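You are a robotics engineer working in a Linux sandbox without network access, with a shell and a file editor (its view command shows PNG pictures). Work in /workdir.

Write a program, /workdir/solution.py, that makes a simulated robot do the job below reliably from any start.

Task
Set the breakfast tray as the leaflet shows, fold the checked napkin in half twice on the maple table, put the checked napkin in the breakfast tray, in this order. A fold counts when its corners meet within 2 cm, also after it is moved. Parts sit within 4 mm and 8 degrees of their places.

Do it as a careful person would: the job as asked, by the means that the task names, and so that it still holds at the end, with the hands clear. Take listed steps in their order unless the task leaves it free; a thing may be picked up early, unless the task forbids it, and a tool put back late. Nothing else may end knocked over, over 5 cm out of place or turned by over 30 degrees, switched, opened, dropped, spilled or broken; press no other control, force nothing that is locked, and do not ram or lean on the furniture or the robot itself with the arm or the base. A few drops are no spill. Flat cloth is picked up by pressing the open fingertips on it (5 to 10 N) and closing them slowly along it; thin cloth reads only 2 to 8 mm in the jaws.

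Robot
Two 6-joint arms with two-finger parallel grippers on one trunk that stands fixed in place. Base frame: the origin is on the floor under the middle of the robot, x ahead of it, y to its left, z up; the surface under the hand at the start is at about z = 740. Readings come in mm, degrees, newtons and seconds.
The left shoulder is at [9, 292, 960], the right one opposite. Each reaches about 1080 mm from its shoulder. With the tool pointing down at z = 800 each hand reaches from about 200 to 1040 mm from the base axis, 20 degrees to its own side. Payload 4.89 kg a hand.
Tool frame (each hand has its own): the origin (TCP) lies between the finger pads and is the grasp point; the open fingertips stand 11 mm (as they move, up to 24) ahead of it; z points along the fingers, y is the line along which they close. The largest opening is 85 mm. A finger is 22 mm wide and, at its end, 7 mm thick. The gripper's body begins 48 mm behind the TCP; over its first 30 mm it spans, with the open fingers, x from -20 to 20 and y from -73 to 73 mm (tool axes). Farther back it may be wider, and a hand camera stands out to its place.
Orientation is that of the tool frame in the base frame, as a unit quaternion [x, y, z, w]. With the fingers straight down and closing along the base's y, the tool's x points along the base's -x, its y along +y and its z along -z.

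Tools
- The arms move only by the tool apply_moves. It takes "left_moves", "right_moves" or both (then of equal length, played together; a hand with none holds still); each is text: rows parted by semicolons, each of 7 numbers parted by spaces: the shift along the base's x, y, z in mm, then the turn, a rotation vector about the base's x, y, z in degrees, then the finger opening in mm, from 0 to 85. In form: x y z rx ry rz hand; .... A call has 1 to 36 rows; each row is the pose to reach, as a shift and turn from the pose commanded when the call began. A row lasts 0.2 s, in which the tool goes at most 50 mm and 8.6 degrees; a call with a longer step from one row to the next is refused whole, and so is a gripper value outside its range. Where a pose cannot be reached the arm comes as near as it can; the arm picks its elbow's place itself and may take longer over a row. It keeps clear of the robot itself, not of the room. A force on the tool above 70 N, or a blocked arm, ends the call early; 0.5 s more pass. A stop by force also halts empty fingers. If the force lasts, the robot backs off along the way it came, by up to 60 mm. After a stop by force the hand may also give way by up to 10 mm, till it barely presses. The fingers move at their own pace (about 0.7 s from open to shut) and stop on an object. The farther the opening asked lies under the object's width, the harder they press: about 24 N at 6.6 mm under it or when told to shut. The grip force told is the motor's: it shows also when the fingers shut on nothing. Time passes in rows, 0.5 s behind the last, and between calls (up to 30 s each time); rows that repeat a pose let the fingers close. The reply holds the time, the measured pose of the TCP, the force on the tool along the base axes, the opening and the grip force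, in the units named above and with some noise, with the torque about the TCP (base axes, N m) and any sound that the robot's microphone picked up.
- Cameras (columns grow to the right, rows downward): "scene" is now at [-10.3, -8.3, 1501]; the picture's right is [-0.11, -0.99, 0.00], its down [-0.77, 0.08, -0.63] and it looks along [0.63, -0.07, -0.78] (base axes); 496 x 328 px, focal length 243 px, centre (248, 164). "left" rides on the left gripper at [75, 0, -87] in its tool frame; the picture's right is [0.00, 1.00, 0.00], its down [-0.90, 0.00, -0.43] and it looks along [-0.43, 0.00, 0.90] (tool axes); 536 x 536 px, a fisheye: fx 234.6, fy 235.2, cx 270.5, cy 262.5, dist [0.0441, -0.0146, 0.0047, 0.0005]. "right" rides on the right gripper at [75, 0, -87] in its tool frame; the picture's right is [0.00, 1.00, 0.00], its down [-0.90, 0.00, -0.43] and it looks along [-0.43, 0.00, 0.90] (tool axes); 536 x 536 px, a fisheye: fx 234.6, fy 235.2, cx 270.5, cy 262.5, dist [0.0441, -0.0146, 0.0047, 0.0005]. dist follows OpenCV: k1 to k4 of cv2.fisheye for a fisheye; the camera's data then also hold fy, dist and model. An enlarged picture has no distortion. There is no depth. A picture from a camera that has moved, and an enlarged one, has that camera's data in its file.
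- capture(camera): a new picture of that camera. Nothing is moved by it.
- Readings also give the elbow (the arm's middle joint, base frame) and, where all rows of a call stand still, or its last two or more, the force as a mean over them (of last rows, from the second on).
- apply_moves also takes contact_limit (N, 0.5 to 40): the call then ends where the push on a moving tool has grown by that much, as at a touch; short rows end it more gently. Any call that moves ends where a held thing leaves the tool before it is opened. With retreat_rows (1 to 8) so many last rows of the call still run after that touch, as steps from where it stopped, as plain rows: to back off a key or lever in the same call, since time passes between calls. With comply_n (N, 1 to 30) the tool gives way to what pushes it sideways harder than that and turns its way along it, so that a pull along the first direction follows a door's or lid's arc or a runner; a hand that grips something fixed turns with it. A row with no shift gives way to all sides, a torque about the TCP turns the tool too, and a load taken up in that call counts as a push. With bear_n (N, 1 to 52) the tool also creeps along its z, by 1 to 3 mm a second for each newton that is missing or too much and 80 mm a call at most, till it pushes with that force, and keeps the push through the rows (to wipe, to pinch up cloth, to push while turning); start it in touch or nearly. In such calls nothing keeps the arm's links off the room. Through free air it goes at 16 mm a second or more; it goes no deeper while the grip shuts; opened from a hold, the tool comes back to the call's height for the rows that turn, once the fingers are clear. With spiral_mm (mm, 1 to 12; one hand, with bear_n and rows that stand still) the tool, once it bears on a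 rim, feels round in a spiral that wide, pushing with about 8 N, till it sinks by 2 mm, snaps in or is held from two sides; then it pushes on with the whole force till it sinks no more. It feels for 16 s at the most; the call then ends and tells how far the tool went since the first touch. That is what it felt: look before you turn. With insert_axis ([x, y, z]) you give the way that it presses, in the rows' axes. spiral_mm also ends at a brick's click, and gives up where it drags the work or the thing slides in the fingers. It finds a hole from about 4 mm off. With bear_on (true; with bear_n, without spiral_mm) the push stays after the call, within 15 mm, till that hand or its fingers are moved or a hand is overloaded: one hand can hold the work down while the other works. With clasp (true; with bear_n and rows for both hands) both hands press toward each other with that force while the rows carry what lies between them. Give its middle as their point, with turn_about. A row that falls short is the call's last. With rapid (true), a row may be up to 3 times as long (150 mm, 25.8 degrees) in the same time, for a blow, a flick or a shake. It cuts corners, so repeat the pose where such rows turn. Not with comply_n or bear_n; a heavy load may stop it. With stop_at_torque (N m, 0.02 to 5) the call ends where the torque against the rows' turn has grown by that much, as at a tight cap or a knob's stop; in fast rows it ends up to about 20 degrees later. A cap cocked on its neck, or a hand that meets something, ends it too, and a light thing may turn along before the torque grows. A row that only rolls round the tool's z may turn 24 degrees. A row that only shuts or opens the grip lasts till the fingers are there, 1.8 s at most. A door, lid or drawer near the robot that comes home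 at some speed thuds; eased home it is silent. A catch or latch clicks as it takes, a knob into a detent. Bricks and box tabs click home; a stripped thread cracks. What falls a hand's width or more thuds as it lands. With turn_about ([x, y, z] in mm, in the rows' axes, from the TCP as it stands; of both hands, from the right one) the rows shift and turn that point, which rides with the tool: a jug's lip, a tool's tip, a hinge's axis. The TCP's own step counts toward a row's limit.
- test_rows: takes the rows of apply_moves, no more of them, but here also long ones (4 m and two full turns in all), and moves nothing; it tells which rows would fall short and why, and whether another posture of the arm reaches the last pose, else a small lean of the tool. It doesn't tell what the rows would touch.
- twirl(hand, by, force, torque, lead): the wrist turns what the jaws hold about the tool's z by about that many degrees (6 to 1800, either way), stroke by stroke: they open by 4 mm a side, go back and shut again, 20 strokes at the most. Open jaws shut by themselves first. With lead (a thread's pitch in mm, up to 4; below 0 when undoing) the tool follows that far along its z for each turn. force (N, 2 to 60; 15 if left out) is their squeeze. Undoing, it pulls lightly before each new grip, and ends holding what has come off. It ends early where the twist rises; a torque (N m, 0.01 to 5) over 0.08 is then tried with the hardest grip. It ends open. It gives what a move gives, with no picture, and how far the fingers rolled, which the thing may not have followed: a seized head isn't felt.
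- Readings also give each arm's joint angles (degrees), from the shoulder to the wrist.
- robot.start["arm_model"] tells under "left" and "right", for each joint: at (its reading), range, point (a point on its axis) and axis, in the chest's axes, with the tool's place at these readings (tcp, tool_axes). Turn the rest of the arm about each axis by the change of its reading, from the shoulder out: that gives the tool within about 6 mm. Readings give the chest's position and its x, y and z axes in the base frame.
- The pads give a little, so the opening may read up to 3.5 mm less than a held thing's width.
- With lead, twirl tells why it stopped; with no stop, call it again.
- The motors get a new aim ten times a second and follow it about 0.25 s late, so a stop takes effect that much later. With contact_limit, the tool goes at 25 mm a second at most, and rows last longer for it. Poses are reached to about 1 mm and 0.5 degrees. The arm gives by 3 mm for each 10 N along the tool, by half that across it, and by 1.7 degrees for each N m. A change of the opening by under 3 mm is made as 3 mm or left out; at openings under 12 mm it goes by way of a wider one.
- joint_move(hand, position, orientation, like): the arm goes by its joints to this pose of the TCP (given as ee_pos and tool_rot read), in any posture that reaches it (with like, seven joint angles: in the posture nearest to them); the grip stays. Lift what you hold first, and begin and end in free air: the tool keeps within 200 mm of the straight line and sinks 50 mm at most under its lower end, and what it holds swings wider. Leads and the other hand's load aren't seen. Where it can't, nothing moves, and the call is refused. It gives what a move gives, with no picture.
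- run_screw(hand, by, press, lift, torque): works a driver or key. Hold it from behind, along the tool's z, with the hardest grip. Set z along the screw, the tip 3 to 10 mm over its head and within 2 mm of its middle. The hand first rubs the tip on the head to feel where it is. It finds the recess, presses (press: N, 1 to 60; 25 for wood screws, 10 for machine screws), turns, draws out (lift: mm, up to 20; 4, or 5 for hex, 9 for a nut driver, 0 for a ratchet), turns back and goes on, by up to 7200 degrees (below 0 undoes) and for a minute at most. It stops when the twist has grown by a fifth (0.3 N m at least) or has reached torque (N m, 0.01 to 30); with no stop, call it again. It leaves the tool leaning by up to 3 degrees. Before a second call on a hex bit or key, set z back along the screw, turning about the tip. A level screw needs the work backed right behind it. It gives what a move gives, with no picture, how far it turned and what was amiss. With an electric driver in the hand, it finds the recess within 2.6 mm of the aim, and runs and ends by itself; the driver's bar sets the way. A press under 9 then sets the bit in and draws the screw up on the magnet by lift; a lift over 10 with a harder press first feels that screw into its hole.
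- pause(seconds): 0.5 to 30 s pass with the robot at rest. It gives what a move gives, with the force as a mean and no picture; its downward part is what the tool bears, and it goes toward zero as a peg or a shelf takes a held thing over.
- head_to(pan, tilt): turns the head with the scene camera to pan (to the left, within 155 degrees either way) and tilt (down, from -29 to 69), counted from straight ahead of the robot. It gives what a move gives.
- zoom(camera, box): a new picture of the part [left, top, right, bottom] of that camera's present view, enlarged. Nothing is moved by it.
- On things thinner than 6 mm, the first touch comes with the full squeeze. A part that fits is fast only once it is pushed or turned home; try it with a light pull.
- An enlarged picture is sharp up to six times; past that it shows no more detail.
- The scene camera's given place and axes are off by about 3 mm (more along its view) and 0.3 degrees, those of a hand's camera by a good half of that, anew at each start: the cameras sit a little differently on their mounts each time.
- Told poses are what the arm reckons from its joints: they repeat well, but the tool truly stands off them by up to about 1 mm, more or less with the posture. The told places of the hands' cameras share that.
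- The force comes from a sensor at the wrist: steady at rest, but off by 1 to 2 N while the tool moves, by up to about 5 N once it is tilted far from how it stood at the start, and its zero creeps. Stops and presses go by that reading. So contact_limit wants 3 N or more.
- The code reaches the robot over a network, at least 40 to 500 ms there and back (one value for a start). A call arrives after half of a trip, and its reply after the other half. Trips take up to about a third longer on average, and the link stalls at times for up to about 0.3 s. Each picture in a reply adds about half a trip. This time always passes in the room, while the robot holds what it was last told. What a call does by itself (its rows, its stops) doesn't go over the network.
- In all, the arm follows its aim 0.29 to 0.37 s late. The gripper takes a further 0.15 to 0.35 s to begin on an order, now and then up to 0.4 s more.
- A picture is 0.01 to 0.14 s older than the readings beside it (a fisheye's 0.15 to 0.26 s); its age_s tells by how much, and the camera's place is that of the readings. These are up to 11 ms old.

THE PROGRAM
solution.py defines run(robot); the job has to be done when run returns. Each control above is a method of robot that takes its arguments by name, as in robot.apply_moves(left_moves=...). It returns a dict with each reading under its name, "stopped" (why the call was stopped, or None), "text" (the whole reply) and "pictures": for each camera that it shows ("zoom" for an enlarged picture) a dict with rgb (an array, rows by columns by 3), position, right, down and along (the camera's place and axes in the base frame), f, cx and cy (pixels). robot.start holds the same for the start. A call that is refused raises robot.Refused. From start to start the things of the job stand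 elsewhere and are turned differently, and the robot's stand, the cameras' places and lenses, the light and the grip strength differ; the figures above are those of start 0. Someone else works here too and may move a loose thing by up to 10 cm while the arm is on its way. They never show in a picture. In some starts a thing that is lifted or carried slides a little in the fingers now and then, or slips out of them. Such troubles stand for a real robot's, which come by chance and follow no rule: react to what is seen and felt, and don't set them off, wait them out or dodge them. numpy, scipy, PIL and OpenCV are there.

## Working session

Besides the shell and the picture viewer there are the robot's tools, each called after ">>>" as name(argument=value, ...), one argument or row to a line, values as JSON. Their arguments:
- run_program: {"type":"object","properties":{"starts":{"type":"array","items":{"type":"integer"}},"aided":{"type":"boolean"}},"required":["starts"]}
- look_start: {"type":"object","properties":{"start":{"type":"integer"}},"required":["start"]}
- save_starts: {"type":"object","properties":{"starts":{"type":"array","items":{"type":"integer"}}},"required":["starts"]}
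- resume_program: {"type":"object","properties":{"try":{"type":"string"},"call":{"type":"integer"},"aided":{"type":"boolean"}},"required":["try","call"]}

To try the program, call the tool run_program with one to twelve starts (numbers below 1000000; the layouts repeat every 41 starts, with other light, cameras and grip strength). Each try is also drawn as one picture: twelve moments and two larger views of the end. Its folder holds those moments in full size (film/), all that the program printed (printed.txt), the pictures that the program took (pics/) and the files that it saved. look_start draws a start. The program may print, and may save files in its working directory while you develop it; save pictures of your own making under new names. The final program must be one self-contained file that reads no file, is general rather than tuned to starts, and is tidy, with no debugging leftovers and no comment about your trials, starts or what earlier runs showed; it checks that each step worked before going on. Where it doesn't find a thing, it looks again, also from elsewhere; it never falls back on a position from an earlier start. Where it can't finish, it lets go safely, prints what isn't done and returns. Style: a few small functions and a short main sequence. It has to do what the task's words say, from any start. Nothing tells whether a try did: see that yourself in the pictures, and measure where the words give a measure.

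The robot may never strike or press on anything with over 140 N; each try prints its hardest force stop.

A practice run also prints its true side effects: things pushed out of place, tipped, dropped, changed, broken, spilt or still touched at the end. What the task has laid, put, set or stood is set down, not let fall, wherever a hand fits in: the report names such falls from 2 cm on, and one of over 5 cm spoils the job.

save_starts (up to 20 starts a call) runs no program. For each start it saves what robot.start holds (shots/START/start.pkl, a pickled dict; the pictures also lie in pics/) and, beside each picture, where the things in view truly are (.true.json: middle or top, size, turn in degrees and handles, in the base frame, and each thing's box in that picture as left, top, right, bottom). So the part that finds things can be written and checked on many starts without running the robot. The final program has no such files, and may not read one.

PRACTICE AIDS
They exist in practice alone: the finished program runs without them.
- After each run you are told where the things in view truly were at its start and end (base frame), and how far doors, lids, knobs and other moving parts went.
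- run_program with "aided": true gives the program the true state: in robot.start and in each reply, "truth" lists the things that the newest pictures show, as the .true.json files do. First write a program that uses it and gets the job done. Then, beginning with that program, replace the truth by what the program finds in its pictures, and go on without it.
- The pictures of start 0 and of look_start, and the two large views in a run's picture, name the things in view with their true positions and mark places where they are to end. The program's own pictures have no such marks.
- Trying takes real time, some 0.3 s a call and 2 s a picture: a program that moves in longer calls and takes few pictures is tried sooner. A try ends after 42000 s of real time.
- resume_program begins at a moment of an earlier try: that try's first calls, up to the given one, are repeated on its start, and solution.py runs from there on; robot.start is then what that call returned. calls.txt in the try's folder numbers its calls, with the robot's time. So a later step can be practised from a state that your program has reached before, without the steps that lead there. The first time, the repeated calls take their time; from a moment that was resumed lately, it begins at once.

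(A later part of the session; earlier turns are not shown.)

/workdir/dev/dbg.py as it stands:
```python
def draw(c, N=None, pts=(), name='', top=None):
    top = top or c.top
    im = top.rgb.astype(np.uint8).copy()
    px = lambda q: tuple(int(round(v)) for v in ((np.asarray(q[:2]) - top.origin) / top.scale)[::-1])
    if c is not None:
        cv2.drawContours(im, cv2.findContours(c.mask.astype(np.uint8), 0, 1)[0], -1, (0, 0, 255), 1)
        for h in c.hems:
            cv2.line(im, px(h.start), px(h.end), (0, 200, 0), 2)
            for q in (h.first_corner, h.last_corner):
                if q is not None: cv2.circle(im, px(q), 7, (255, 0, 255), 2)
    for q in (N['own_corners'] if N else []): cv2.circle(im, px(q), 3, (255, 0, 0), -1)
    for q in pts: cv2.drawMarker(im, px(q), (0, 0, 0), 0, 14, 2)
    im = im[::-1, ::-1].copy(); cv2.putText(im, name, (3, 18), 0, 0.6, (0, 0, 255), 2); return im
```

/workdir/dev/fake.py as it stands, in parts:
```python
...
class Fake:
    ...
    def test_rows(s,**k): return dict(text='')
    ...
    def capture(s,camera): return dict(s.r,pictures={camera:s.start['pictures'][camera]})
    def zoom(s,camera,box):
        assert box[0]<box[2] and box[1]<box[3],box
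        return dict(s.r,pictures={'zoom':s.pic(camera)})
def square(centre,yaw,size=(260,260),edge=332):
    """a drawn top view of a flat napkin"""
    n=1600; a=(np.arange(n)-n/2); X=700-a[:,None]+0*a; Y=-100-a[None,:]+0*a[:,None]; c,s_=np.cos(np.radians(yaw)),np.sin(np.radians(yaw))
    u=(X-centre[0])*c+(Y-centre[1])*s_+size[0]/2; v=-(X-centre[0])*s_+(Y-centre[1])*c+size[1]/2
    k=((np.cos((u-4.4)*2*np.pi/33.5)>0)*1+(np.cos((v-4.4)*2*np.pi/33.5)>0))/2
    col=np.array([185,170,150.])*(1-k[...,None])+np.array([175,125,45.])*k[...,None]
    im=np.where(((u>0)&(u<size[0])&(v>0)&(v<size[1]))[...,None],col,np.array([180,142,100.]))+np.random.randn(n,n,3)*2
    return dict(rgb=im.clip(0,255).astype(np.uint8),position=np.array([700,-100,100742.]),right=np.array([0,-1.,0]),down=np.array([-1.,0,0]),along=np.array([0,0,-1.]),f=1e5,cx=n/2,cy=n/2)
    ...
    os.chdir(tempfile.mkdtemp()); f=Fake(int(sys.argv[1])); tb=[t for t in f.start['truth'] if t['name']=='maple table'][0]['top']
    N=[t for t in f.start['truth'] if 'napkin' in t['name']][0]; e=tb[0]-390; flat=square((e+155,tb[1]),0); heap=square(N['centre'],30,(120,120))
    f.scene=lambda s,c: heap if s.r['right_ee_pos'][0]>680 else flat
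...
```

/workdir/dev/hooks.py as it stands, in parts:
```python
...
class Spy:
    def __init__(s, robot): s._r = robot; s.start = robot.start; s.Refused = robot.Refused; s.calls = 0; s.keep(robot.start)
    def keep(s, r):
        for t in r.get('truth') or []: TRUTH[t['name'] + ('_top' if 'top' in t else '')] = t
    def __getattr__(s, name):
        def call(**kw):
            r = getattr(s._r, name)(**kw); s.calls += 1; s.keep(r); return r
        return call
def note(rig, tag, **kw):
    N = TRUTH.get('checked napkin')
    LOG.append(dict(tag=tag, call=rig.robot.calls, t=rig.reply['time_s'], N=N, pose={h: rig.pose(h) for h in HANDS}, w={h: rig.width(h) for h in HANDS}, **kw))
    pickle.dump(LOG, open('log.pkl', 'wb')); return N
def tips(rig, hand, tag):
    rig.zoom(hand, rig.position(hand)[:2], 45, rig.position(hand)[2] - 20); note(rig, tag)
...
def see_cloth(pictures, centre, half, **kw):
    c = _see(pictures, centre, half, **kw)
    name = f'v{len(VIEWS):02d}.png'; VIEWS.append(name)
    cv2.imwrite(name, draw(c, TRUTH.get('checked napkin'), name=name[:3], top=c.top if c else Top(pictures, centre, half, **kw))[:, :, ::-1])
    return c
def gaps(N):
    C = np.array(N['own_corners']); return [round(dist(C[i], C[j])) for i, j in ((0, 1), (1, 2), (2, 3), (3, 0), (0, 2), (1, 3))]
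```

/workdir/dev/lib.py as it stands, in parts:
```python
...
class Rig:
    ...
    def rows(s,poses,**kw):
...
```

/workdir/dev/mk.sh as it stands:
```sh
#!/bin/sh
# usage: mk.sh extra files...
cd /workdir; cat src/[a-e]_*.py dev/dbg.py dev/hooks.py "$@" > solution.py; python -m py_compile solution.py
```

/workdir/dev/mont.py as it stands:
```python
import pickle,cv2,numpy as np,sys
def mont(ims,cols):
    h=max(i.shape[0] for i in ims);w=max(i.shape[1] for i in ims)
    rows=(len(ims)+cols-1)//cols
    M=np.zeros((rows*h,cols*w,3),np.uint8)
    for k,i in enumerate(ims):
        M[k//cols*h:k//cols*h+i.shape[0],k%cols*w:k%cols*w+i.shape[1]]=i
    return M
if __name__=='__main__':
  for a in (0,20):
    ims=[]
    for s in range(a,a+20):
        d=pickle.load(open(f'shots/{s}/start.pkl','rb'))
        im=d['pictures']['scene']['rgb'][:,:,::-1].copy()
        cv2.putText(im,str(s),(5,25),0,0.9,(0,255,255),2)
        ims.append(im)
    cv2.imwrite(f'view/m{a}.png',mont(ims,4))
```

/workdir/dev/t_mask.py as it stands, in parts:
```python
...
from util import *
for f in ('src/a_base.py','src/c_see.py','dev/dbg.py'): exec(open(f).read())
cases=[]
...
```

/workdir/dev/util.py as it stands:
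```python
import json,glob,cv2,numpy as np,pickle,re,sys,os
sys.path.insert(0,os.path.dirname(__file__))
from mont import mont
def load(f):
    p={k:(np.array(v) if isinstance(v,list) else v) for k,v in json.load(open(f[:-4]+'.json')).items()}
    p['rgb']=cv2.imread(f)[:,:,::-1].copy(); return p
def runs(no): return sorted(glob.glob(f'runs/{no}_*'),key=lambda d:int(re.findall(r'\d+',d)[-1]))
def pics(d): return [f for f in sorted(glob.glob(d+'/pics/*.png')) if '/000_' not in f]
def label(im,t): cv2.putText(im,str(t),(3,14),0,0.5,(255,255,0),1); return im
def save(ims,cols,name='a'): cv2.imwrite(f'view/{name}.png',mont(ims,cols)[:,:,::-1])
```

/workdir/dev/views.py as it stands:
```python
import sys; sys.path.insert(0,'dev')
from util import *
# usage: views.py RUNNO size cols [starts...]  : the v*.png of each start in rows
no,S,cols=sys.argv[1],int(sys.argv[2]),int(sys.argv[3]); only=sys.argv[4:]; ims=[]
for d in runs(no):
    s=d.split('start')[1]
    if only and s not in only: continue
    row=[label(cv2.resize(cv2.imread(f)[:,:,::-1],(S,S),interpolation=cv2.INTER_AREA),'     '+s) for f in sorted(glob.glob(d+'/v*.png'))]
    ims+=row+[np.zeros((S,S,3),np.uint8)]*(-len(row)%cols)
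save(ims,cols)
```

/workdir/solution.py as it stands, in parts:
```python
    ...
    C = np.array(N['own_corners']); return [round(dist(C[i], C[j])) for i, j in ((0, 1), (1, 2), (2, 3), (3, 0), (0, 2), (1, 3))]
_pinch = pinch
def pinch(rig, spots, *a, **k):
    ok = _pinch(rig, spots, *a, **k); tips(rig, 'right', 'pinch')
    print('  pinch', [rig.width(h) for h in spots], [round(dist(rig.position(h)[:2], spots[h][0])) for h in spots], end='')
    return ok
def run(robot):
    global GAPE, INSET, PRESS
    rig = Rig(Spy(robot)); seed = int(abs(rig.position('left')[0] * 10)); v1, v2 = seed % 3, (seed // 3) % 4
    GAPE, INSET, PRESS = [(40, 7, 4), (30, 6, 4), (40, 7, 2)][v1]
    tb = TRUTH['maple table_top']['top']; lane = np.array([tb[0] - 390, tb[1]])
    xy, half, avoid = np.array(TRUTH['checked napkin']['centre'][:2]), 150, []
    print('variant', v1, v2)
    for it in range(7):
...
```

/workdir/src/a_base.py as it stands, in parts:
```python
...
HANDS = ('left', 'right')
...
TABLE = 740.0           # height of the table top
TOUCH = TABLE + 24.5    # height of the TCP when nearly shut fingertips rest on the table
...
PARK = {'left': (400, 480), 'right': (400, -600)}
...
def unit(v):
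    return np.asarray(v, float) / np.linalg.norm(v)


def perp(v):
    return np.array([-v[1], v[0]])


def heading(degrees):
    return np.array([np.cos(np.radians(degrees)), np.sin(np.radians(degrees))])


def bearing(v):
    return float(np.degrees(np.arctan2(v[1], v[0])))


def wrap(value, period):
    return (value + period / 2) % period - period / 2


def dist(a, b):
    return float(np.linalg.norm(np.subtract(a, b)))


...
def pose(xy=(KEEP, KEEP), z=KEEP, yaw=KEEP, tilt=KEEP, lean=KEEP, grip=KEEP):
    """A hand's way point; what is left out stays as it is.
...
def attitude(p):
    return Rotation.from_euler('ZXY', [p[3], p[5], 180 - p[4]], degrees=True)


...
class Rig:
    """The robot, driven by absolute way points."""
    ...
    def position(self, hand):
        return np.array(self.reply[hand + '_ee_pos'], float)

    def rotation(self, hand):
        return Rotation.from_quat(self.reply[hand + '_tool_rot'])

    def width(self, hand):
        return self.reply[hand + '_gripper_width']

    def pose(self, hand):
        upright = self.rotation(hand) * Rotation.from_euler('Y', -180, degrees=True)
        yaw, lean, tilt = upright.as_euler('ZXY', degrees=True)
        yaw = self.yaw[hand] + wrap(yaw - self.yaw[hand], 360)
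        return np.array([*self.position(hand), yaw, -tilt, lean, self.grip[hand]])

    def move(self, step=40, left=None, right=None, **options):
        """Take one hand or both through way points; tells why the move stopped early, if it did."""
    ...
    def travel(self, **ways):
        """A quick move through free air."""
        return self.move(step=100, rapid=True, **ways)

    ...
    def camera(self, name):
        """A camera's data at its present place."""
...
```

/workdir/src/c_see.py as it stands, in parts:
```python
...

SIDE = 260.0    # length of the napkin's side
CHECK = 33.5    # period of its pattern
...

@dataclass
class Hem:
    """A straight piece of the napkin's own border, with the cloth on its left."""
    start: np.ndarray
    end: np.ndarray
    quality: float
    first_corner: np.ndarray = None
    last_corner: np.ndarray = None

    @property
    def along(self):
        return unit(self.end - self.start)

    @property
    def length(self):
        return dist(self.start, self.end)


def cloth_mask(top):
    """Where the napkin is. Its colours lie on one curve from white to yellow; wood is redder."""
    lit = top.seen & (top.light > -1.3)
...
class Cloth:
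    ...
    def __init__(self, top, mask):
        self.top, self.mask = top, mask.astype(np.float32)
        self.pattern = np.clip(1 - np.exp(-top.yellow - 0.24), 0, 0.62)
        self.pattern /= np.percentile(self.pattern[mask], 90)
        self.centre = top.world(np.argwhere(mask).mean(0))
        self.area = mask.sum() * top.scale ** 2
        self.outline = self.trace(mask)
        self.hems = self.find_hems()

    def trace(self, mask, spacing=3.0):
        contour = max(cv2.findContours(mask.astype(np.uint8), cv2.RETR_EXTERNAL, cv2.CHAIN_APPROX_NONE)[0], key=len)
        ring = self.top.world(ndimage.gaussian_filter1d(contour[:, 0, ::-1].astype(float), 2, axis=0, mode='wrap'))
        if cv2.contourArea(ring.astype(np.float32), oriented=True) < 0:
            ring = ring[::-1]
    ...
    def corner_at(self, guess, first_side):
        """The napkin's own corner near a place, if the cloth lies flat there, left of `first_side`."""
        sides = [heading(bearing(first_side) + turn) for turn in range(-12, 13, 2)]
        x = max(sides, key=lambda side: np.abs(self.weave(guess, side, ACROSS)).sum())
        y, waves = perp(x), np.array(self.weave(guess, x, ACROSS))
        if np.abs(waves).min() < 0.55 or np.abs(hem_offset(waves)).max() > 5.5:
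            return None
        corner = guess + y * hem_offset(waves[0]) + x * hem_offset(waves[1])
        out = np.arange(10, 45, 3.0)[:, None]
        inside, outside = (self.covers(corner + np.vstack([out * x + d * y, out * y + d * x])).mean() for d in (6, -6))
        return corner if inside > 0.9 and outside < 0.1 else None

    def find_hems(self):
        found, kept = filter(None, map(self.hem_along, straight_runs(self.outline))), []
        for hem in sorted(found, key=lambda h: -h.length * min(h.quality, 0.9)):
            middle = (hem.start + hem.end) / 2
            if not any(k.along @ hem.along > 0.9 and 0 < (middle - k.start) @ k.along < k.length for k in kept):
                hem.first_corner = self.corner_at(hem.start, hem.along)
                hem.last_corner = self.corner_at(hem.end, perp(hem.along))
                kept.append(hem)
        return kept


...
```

View /workdir/view/a.png

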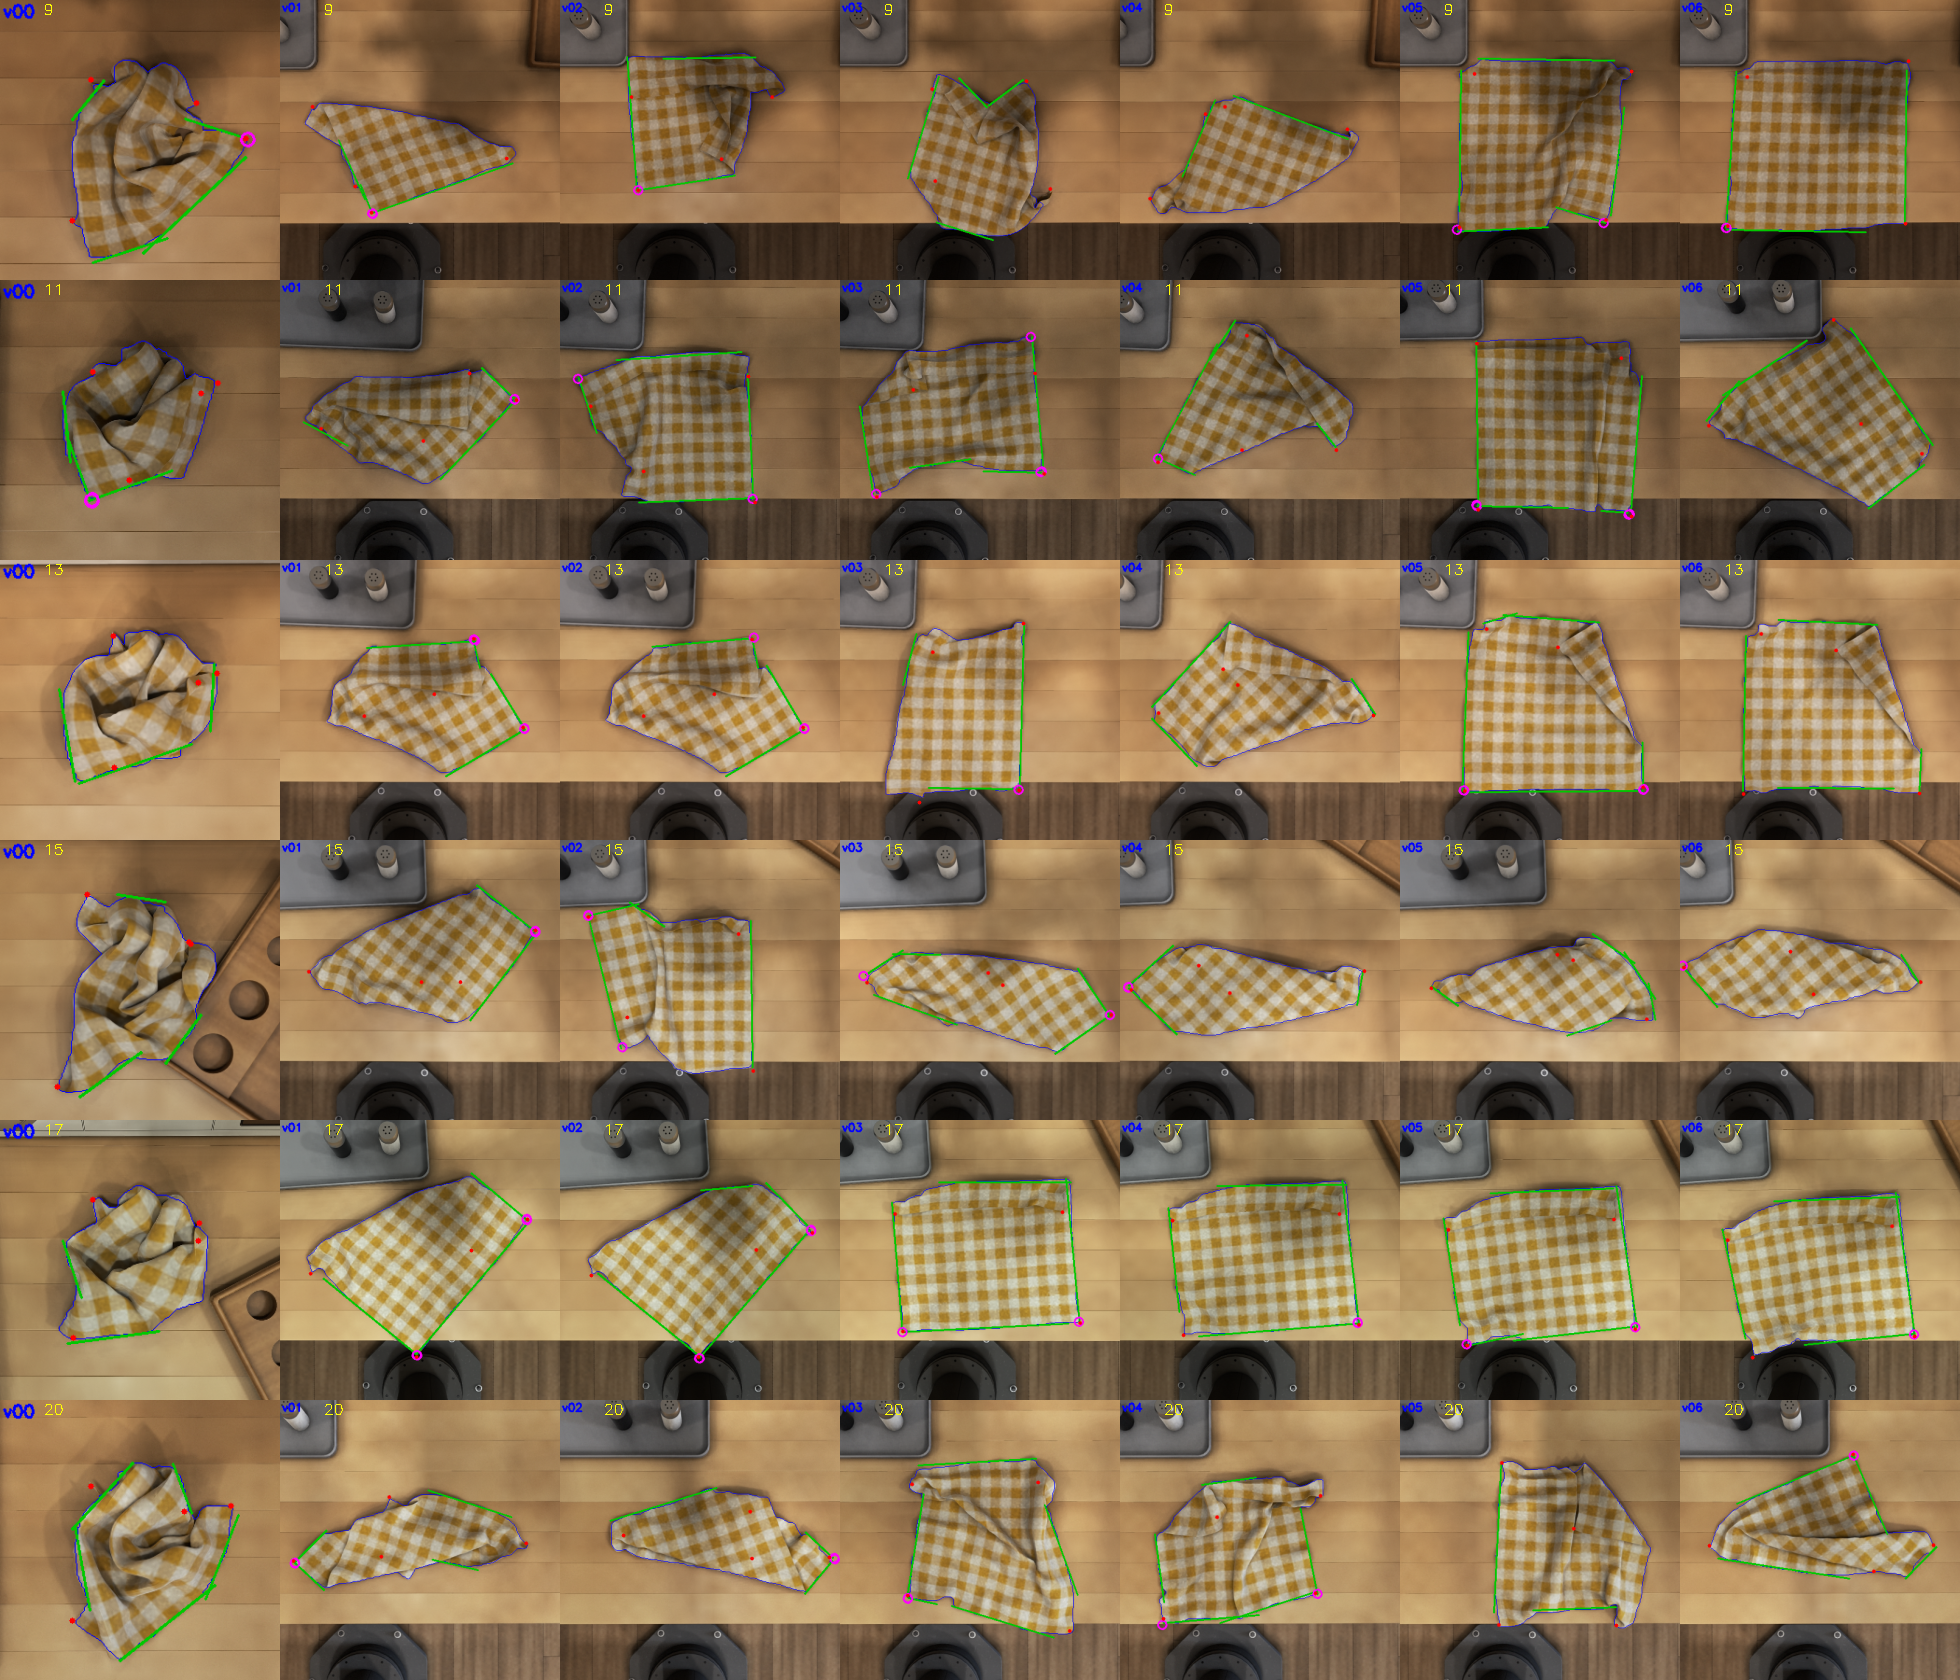

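```bash
cd /workdir; cat > dev/tips.py <<'E'
import sys; sys.path.insert(0,'dev')
from util import *
# usage: tips.py RUNNO size cols tags(comma) [starts...]
no,S,cols,tags=sys.argv[1],int(sys.argv[2]),int(sys.argv[3]),sys.argv[4].split(','); only=sys.argv[5:]; ims=[]
for d in runs(no):
    s=d.split('start')[1]
    if only and s not in only: continue
    row=[]
    for l in pickle.load(open(d+'/log.pkl','rb')):
        f=glob.glob(f"{d}/pics/{l['call']+l.get('base',0):03d}_*.png")
        if l['tag'] in tags and f:
            im=cv2.imread(f[0])[:,:,::-1].astype(float); im=(255*(im/255)**0.7).astype(np.uint8)
            row.append(label(cv2.resize(im,(S,S),interpolation=cv2.INTER_AREA),f"{s} {l['call']} {l['tag']} {l['w']['right']}"))
    ims+=row+[np.zeros((S,S,3),np.uint8)]*(-len(row)%cols)
save(ims,cols)
E
python dev/tips.py 007 280 7 pinch 1 3 17; grep -h "^39 \|^45 " runs/007_start1/calls.txt
```

```text
39 70.4 s apply_moves
45 89.2 s apply_moves
```

View /workdir/view/a.png

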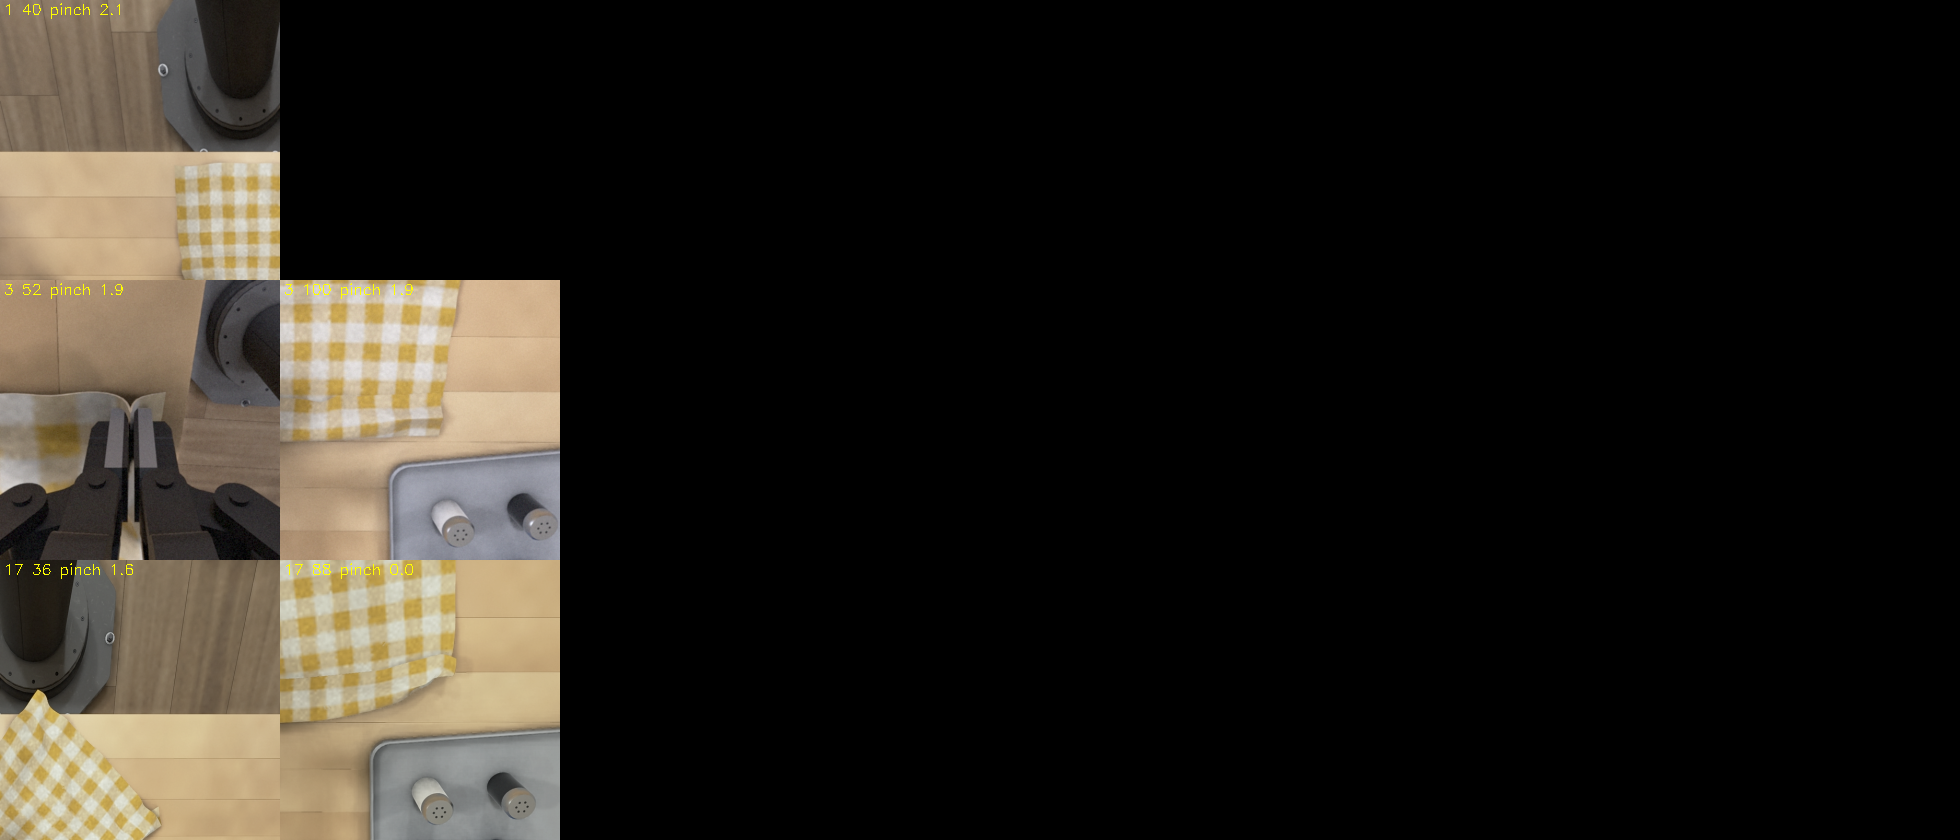

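```bash
cd /workdir; python - <<'E'
import re
s=open('dev/tips.py').read()
s=s.replace("""        f=glob.glob(f"{d}/pics/{l['call']+l.get('base',0):03d}_*.png")
        if l['tag'] in tags and f:
            im=cv2.imread(f[0])""","""        n=sum(1 for c in calls[:l['call']] if c in('zoom','capture'))
        if l['tag'] in tags:
            im=cv2.imread(pics(d)[n-1])""").replace("    row=[]\n","    row=[]; calls=[x.split()[3] for x in open(d+'/calls.txt')]\n")
open('dev/tips.py','w').write(s)
E
python dev/tips.py 007 280 7 pinch 1 3 17 9
```

```text
(no output)
```

View /workdir/view/a.png

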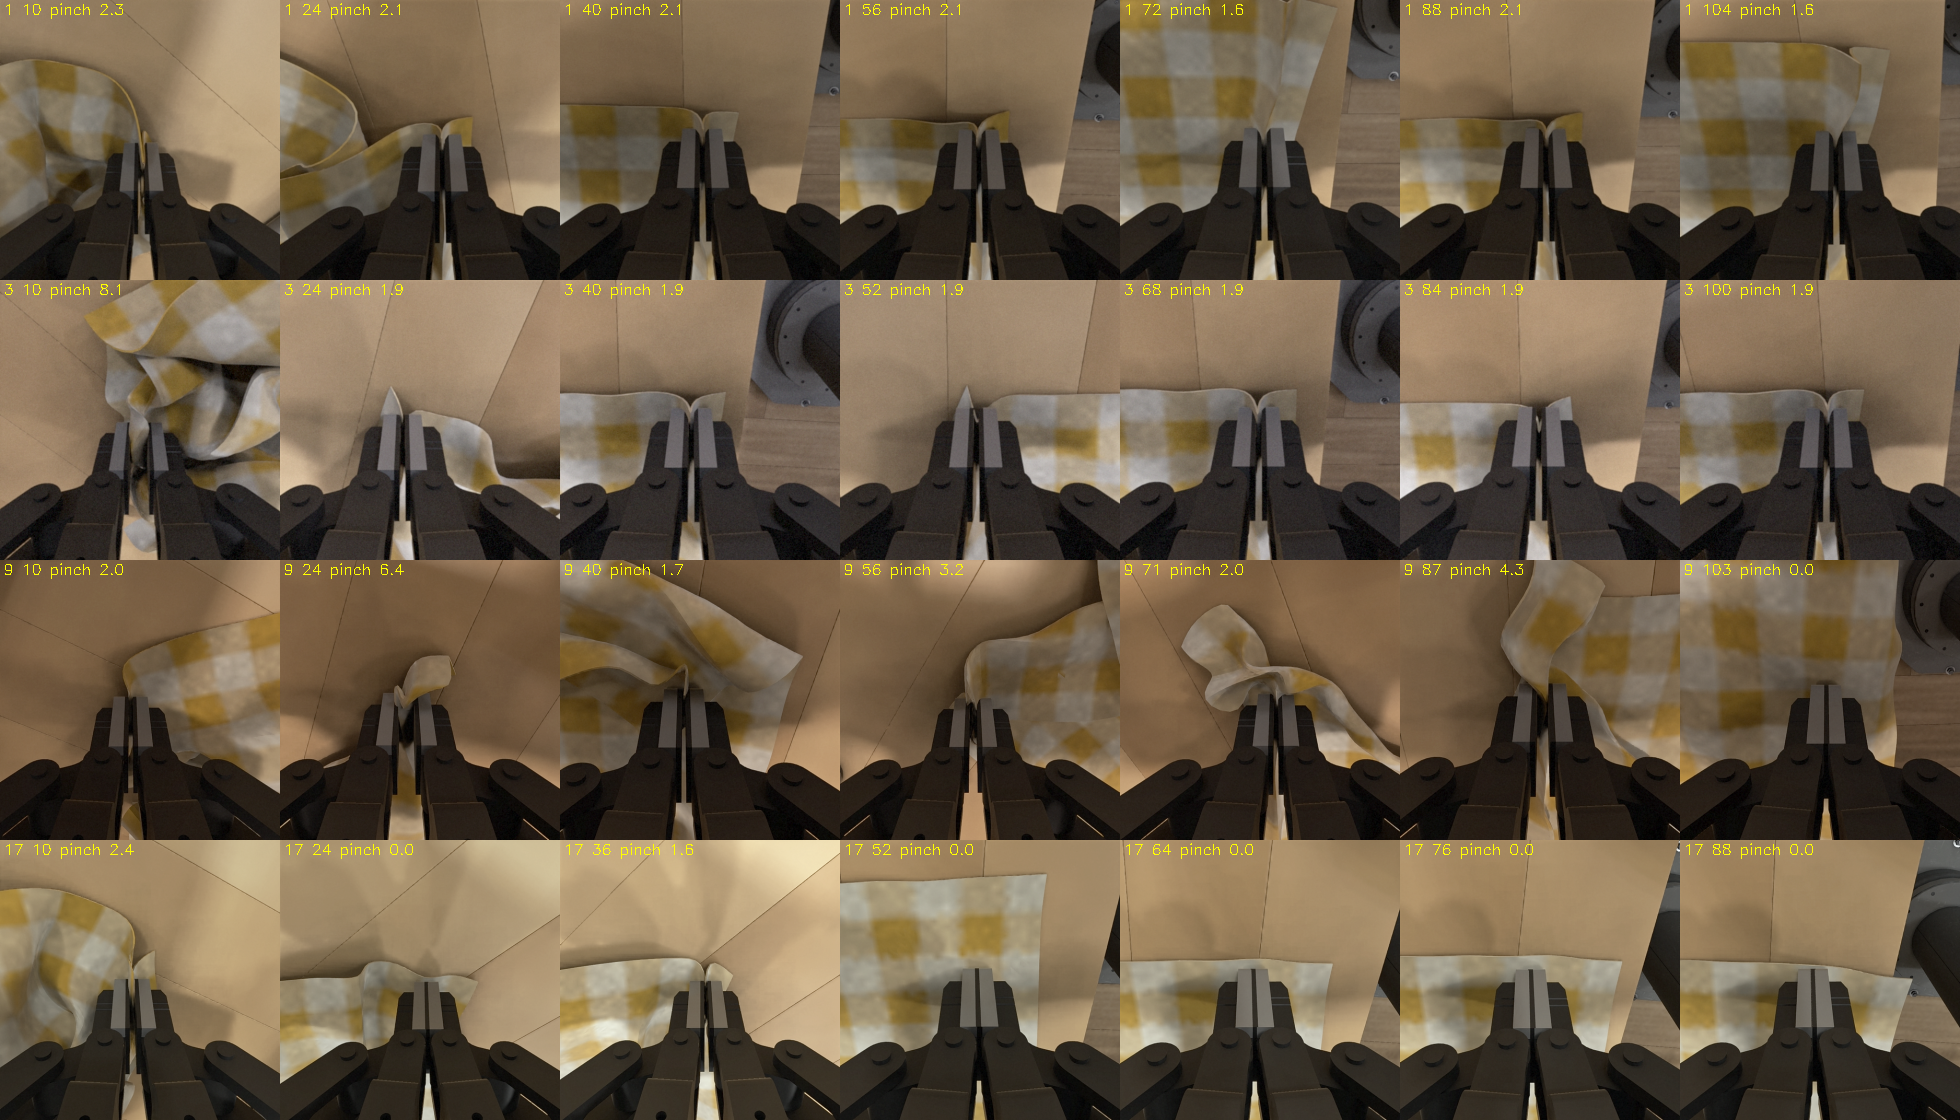

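```bash
cd /workdir
python - <<'E'
s=open('src/c_see.py').read()
s=s.replace("SIDE = 260.0 ","SIDE = 293.0 ")
s=s.replace('''@dataclass
class Hem:
    """A straight piece of the napkin's own border, with the cloth on its left."""
    start: np.ndarray
    end: np.ndarray
    quality: float
    first_corner: np.ndarray = None
    last_corner: np.ndarray = None
''','''@dataclass
class Corner:
    """A square corner; the cloth lies between its side `first` and the side left of that."""
    tip: np.ndarray
    first: np.ndarray

    @property
    def second(self):
        return perp(self.first)


@dataclass
class Hem:
    """A straight piece of the napkin's own border, with the cloth on its left."""
    start: np.ndarray
    end: np.ndarray
    quality: float
    first_corner: Corner = None
    last_corner: Corner = None
''')
s=s.replace("return corner if inside > 0.9 and outside < 0.1 else None","return Corner(corner, x) if inside > 0.9 and outside < 0.1 else None")
s=s.replace('''        self.hems = self.find_hems()
''','''        self.hems = self.find_hems()
        self.corners = []
        for corner in filter(None, (c for hem in self.hems for c in (hem.first_corner, hem.last_corner))):
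            if all(dist(corner.tip, known.tip) > 12 for known in self.corners):
                self.corners.append(corner)
''')
s=s.replace('''    def find_hems(self):''','''    def outer_corner(self, guess, first_side):
        """The square corner of the outline near a place, whether hems or folds make it."""
        ring, outward = self.outline, -unit(first_side + perp(first_side))
        near = np.linalg.norm(ring - guess, axis=1) < 70
        if not near.any():
            return None
        ring = np.roll(ring, -np.argmax(np.where(near, ring @ outward, -np.inf)), 0)
        ahead, behind = ring[4:22], ring[-21:-3]

        def misfit(x):
            offsets = np.r_[ahead @ perp(x) - np.median(ahead @ perp(x)), behind @ x - np.median(behind @ x)]
            return np.abs(offsets).mean()

        x = min((heading(bearing(first_side) + turn) for turn in range(-25, 26)), key=misfit)
        tip = x * np.median(behind @ x) + perp(x) * np.median(ahead @ perp(x))
        return Corner(tip, x) if misfit(x) < 2.5 else None

    def find_hems(self):''')
open('src/c_see.py','w').write(s)
s=open('dev/dbg.py').read()
s=s.replace("cv2.circle(im, px(q), 7, (255, 0, 255), 2)","cv2.circle(im, px(q.tip), 7, (255, 0, 255), 2)")
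open('dev/dbg.py','w').write(s)
E
cat > src/d_act.py <<'E'


# ---------------------------------------------------------------- handling the napkin

GAPE = 42.0             # opening at the start of a pinch
REACH = GAPE / 2 + 7    # a pinch is centred this far inside the hem, so both fingertips stand on the cloth
MARGIN = 15.0           # and this far from the corner beside it
NEAREST = 112.0         # least distance between the two hands
HIGH = 1065.0           # carrying height
PRESS = 4.0


@dataclass
class Hold:
    """Two pinches on one border, in the order that has the cloth on the left.

    Each is a place and the border's direction there. `span` is their distance when the border is
    taut, and `whole` tells that they sit at its two corners.
    """
    places: tuple
    directions: tuple
    span: float
    whole: bool

    @property
    def turn(self):
        """Heading from the border into the cloth."""
        return float(wrap(bearing(self.places[0] - self.places[1]) - 90, 360))


def corner_hold(first, last, length):
    places = (first.tip + MARGIN * first.first + REACH * first.second,
              last.tip + MARGIN * last.second + REACH * last.first)
    return Hold(places, (first.first, -last.second), length - 2 * MARGIN, True)


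def hem_hold(hem):
    first = hem.first_corner.tip + MARGIN * hem.along if hem.first_corner else hem.start + 28 * hem.along
    last = hem.last_corner.tip - MARGIN * hem.along if hem.last_corner else hem.end - 28 * hem.along
    inward = REACH * perp(hem.along)
    return Hold((first + inward, last + inward), (hem.along, hem.along), (last - first) @ hem.along, False)


def holds(cloth):
    """The ways to take the napkin with both hands."""
    found = [hem_hold(hem) for hem in cloth.hems]
    for a in cloth.corners:
        for b in cloth.corners:
            if 200 < dist(a.tip, b.tip) < SIDE + 12:
                way = unit(b.tip - a.tip)
                if way @ a.first > 0.85 and way @ b.second < -0.85:
                    found.append(corner_hold(a, b, SIDE))
    return [hold for hold in found if hold.span > NEAREST]


def look_down(rig, xy, half=230):
    """Look at a square of the table with the right hand's camera."""
    rig.travel(left=pose(PARK['left'], HIGH, 0, 0, 0), right=pose(xy + (50, 0), TABLE + 1.9 * half, 0, 0, 0, 85))
    tiles = [rig.zoom('right', xy + (a, b), half / 2 + 12) for a in (-half / 2, half / 2) for b in (-half / 2, half / 2)]
    return see_cloth(tiles, xy, half)


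def stroke(rig, hand, start, end):
    """Way points that let the push build up and then move the fingers at an even pace."""
    z = rig.position(hand)[2]
    openings = [start] * 2 + list(np.linspace(start, end, int(abs(end - start) / 5) + 1))
    return [pose(z=z + 0.1 * (k % 2 == 0), grip=g) for k, g in enumerate(openings)]


def pinch(rig, spots, gape=GAPE, clearance=8):
    """Press open fingertips on the cloth and close them; `spots` gives each hand's place and yaw."""
    rig.travel(**{hand: [pose(xy, 900, yaw, 0, 0, gape), pose(z=810)] for hand, (xy, yaw) in spots.items()})
    rig.move(**{hand: pose(xy, TOUCH + clearance, yaw) for hand, (xy, yaw) in spots.items()})
    rig.move(contact_limit=4, **{hand: pose(z=TOUCH - 12) for hand in spots})
    rig.move(bear_n=7, **{hand: stroke(rig, hand, gape, 0) for hand in spots})
    return min(rig.width(hand) for hand in spots)


def unpinch(rig, hands, gape=GAPE):
    """Undo a pinch: the fingertips press lightly and draw the ridge flat as they open."""
    rig.move(contact_limit=3, **{hand: pose(z=TOUCH - 8) for hand in hands})
    rig.move(bear_n=PRESS, **{hand: stroke(rig, hand, 0, gape) for hand in hands})
    rig.move(step=30, **{hand: pose(z=TOUCH + 60) for hand in hands})


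def abreast(middle, span, z, turn=0.0):
    """Way points for two hands that hold a border between them, cameras outward."""
    side = heading(turn + 90) * span / 2
    return {'left': pose(middle + side, z, turn - 90), 'right': pose(middle - side, z, turn + 90)}


def together(steps):
    return {hand: [step[hand] for step in steps] for hand in HANDS}


def spots_of(hold, ahead):
    """Each hand's place and yaw; `ahead` puts the cloth on the far side once the hands are abreast."""
    order = (0, 1) if ahead else (1, 0)
    turn = hold.turn if ahead else float(wrap(hold.turn + 180, 360))
    spots = {}
    for hand, k, yaw in zip(HANDS, order, (turn - 90, turn + 90)):
        spots[hand] = hold.places[k], yaw + wrap(bearing(hold.directions[k]) - yaw, 180)
    return spots, turn


def draw_on(rig, lane, span, turn):
    """Lift the pinched napkin and draw half of it onto the table, over the front edge."""
    left, right = (rig.position(hand)[:2] for hand in HANDS)
    middle, first = (left + right) / 2, dist(left, right)
    steps = [abreast(middle, first, 920, turn)]
    steps += [abreast(middle + k * (lane + (-15, 0) - middle), first + k * (span - first),
                      920 + k * (HIGH - 920), turn * (1 - k)) for k in (0.25, 0.5, 0.75, 1)]
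    rig.move(**together(steps))
    rig.move(step=28, **together([abreast(lane + (x, 0), span, TOUCH + z)
                                  for x, z in ((-15, 195), (140, 195), (205, 110))]))


def trailing_corners(rig, lane, span):
    """The two corners that lie on the table while the opposite border is held, the left one first."""
    corners = []
    for hand, side, first_side in (('left', 1, heading(-90)), ('right', -1, heading(0))):
        guess = lane + (40, side * (span / 2 + MARGIN))
        cloth = see_cloth([rig.zoom(hand, guess, 95)], guess, 95)
        corners.append(cloth and cloth.outer_corner(guess, first_side))
    return corners


def fold_back(rig, corners, span):
    """Bring the held corners back and down onto the lying ones."""
    middle, turn = np.mean(corners, 0), bearing(corners[0] - corners[1]) - 90
    rig.move(step=20, **together([abreast(middle + x * heading(turn), span, TOUCH + z, turn)
                                  for x, z in ((120, 95), (60, 55), (REACH, 25), (REACH, 10))]))
E
python - <<'E'
s=open('/workdir/dev/hooks.py').read()
s=s.replace("s.calls = 0; s.keep(robot.start)","""s.calls = 0; s.keep(robot.start); s.npics = 0
    def resumed(s):
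        s.start = dict(s._r.start); s.start['pictures'] = {c: s.capture(camera=c)['pictures'][c] for c in ('left', 'right', 'scene')}; return s""")
s=s.replace("s.calls += 1; s.keep(r); return r","s.calls += 1; s.keep(r); s.npics += name in ('zoom', 'capture'); return r")
s=s.replace("call=rig.robot.calls,","call=rig.robot.calls, npics=rig.robot.npics,")
s+='''_pinch = pinch
def pinch(rig, spots, *a, **k):
    w = _pinch(rig, spots, *a, **k)
    for h in spots: tips(rig, h, 'pinch')
    print('  pinch', [rig.width(h) for h in spots], [round(dist(rig.position(h)[:2], spots[h][0])) for h in spots], end='')
    return w
def the_lane():
    tb = TRUTH['maple table_top']['top']; return np.array([tb[0] - 390, tb[1]])
def stage(rig, tag):
    N = note(rig, tag); print('\\n' + tag, 'call', rig.robot.calls, 't', rig.reply['time_s'], 'real', round(time.time() - T0), 'open', N['lies_open'], gaps(N), end=''); return N
'''
open('/workdir/dev/hooks.py','w').write(s)
s=open('/workdir/dev/tips.py').read()
s=s.replace("n=sum(1 for c in calls[:l['call']] if c in('zoom','capture'))","n=l['npics']+len(pics(d))-max(x['npics'] for x in LL)").replace("calls=[x.split()[3] for x in open(d+'/calls.txt')]","LL=pickle.load(open(d+'/log.pkl','rb'))")
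open('/workdir/dev/tips.py','w').write(s)
E
cat > dev/e5.py <<'E'
def swing(rig, lane, hold):
    spots, turn = spots_of(hold, True)
    if pinch(rig, spots) < 1: return False
    draw_on(rig, lane, hold.span, turn)
    corners = trailing_corners(rig, lane, hold.span); N = note(rig, 'half')
    rig.zoom('scene', lane + (120, 0), 200); note(rig, 'scene')
    print(' w', [rig.width(h) for h in HANDS], 'trailing', [c and (c.tip - lane).round().tolist() for c in corners], (np.array(N['own_corners']) - [*lane, 740]).round().tolist(), end='')
    if None in corners: return False
    fold_back(rig, [c.tip for c in corners], hold.span)
    for h in HANDS: tips(rig, h, 'down')
    rig.move(contact_limit=3, **{h: pose(z=TOUCH - 8) for h in HANDS})
    rig.move(bear_n=PRESS, **{h: stroke(rig, h, 0, GAPE) for h in HANDS})
    for h in HANDS: tips(rig, h, 'opened')
    rig.move(step=30, **{h: pose(z=TOUCH + 60) for h in HANDS})
    return True
def run(robot):
    rig = Rig(Spy(robot).resumed()); lane = the_lane()
    cloth = look_down(rig, lane + (125, 0)); stage(rig, 'look')
    hold = max([h for h in holds(cloth) if h.whole and abs(h.turn) < 100], key=lambda h: -abs(h.turn))
    if not swing(rig, lane, hold): return
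    cloth = look_down(rig, lane + (110, 0), 190); N = stage(rig, 'fold1'); print((np.array(N['own_corners']) - [*lane, 740]).round().tolist())
    c = cloth.centre
    C = [cloth.outer_corner(c + d, heading(a)) for d, a in (((-72, -146), 0), ((72, -146), 90), ((72, 146), 180), ((-72, 146), 270))]
    print([q and (q.tip - lane).round().tolist() for q in C])
    if None in C: return
    options = [corner_hold(C[0], C[1], dist(C[0].tip, C[1].tip)), corner_hold(C[2], C[3], dist(C[2].tip, C[3].tip))]
    for hold in options:
        spots, turn = spots_of(hold, True); rows = {}
        for h, (xy, yaw) in spots.items():
            rows[h + '_moves'] = '; '.join(' '.join(f'{v:.1f}' for v in (*(p[:3] - rig.position(h)), *(attitude(p) * rig.rotation(h).inv()).as_rotvec(degrees=True), 40))
                for p in (pose(xy + (0, 150 if h == 'left' else -150), 950, yaw / 2, 0, 0), pose(xy, 900, yaw, 0, 0), pose(xy, 765, yaw, 0, 0)))
        r = rig.robot.test_rows(**rows); print(round(turn), round(hold.span), {k: v for k, v in r.items() if k not in ('truth', 'pictures')})
    hold = options[int(lane[1] < 0)]
    if swing(rig, lane, hold):
        look_down(rig, lane + (110, 0), 150); N = stage(rig, 'fold2'); print((np.array(N['own_corners']) - [*lane, 740]).round().tolist())
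E
sed -i 's/size=(260,260)/size=(293,293)/; s/flat=square((e+155,tb\[1\]),0)/flat=square((e+186,tb[1]),0)/' dev/fake.py
dev/mk.sh dev/e5.py; python dev/fake.py 1
```

```text
look call 8 t 1.7 real 2 open 0.22 [260, 6, 260, 6, 260, 260]  pinch [3.8, 3.8] [0, 0] w [3.8, 3.8] trailing [[40.0, 146.0], [40.0, -146.0]] [[25.0, 130.0, 1.0], [25.0, -130.0, 1.0], [30.0, -130.0, 5.0], [30.0, 130.0, 5.0]]
fold1 call 32 t 25.0 real 3 open 0.22 [260, 6, 260, 6, 260, 260][[25.0, 130.0, 1.0], [25.0, -130.0, 1.0], [30.0, -130.0, 5.0], [30.0, 130.0, 5.0]]
[[40.0, -146.0], [299.0, -146.0], [299.0, 145.0], [40.0, 145.0]]
90 229 {'text': ''}
-90 229 {'text': ''}
  pinch [3.8, 3.8] [0, 0] w [3.8, 3.8] trailing [[40.0, 146.0], [40.0, -146.0]] [[25.0, 130.0, 1.0], [25.0, -130.0, 1.0], [30.0, -130.0, 5.0], [30.0, 130.0, 5.0]]
fold2 call 58 t 49.9 real 3 open 0.22 [260, 6, 260, 6, 260, 260][[25.0, 130.0, 1.0], [25.0, -130.0, 1.0], [30.0, -130.0, 5.0], [30.0, 130.0, 5.0]]
```

>>> resume_program(
  try="007_start1",
  call=35,
  aided=true,
)

```text
start 1: the program ran to its end; ended at 93 s after 19 calls; force stops 0; side effects: check napkin is still touched; picture: runs/008_start1/film.png
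truly, at the start (base frame, mm): breakfast tray middle [684.0, -299.0, 751.0], turned -56.0 degrees; egg cup middle [718.0, 228.0, 766.0], turned -88.0 degrees; boiled egg middle [828.0, 234.0, 772.0], turned -88.0 degrees; egg cup middle [722.0, 148.0, 766.0], turned -88.0 degrees; boiled egg middle [832.0, 154.0, 772.0], turned -88.0 degrees; small salt shaker middle [637.0, 144.0, 772.0], turned -88.0 degrees; small pepper shaker middle [633.0, 224.0, 772.0], turned -88.0 degrees; checked napkin middle [735.0, -46.0, 763.0], its own corners [[808.0, 9.0, 760.0], [773.0, -103.0, 742.0], [769.0, -98.0, 754.0], [650.0, 22.0, 741.0]], 22% lying open; maple table top [722.0, 10.0, 740.0], turned -90.0 degrees; breakfast tray top [652.0, -321.0, 745.0], turned -56.0 degrees; grey side tray middle [738.0, 228.0, 749.0], turned -88.0 degrees; teal t-shirt middle [706.0, 549.0, 777.0], its own corners (two of the hem, then the upper outer ends) [[623.0, 540.0, 746.0], [693.0, 554.0, 745.0], [752.0, 452.0, 745.0], [647.0, 624.0, 745.0]], the middle of its top edge [794.0, 524.0, 746.0], 20% lying open; small white wash tub middle [707.0, 535.0, 782.0], turned -90.0 degrees
truly, at the end (base frame, mm): breakfast tray middle [684.0, -299.0, 751.0], turned -56.0 degrees; egg cup middle [726.0, 232.0, 766.0], turned -86.0 degrees; egg cup middle [732.0, 152.0, 766.0], turned -86.0 degrees; boiled egg middle [842.0, 162.0, 772.0], turned -85.0 degrees; small salt shaker middle [647.0, 145.0, 772.0], turned -86.0 degrees; small pepper shaker middle [641.0, 225.0, 772.0], turned -86.0 degrees; checked napkin middle [494.0, 5.0, 777.0], its own corners [[529.0, 157.0, 839.0], [529.0, -137.0, 837.0], [394.0, -150.0, 741.0], [374.0, 133.0, 742.0]], 57% lying open; maple table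 top [722.0, 10.0, 740.0], turned -90.0 degrees; breakfast tray top [652.0, -321.0, 745.0], turned -56.0 degrees; grey side tray middle [746.0, 233.0, 749.0], turned -86.0 degrees; small white wash tub middle [707.0, 535.0, 782.0], turned -90.0 degrees

look call 8 t 59.1 real 551 open 0.7 [283, 188, 176, 207, 345, 241]  pinch [2.1, 2.1] [0, 0] w [2.1, 2.1] trailing [None, [62.0, -159.0]] [[197.0, 147.0, 99.0], [197.0, -147.0, 97.0], [62.0, -160.0, 1.0], [42.0, 123.0, 2.0]]
```

```bash
ls -la --time-style=full-iso /workdir/runs | tail -3
```

```text
drwxr-xr-x  4 agent agent 4096 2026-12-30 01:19:46.696332329 +0000 007_start7
drwxr-xr-x  4 agent agent 4096 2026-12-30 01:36:44.828286606 +0000 007_start9
drwxr-xr-x  4 agent agent 4096 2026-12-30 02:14:51.728183904 +0000 008_start1
```

```bash
cd /workdir; tail -20 runs/008_start1/calls.txt | tr '\n' ';'; python - <<'E'
import sys; sys.path.insert(0,'dev')
from util import *
d='runs/008_start1'
ims=[cv2.resize(cv2.imread(f)[:,:,::-1],(450,450)) for f in sorted(glob.glob(d+'/v*.png'))+pics(d)[-3:]]
save(ims,3)
E
```

```text
35 57.1 s zoom;36 57.3 s capture;37 57.6 s capture;38 57.8 s capture;39 59.1 s apply_moves;40 59.3 s zoom;41 59.5 s zoom;42 59.8 s zoom;43 60.0 s zoom;44 63.1 s apply_moves;45 64.1 s apply_moves;46 65.5 s apply_moves;47 84.3 s apply_moves;48 84.5 s zoom;49 84.8 s zoom;50 88.0 s apply_moves;51 91.6 s apply_moves;52 91.8 s zoom;53 92.1 s zoom;54 92.4 s zoom;
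```

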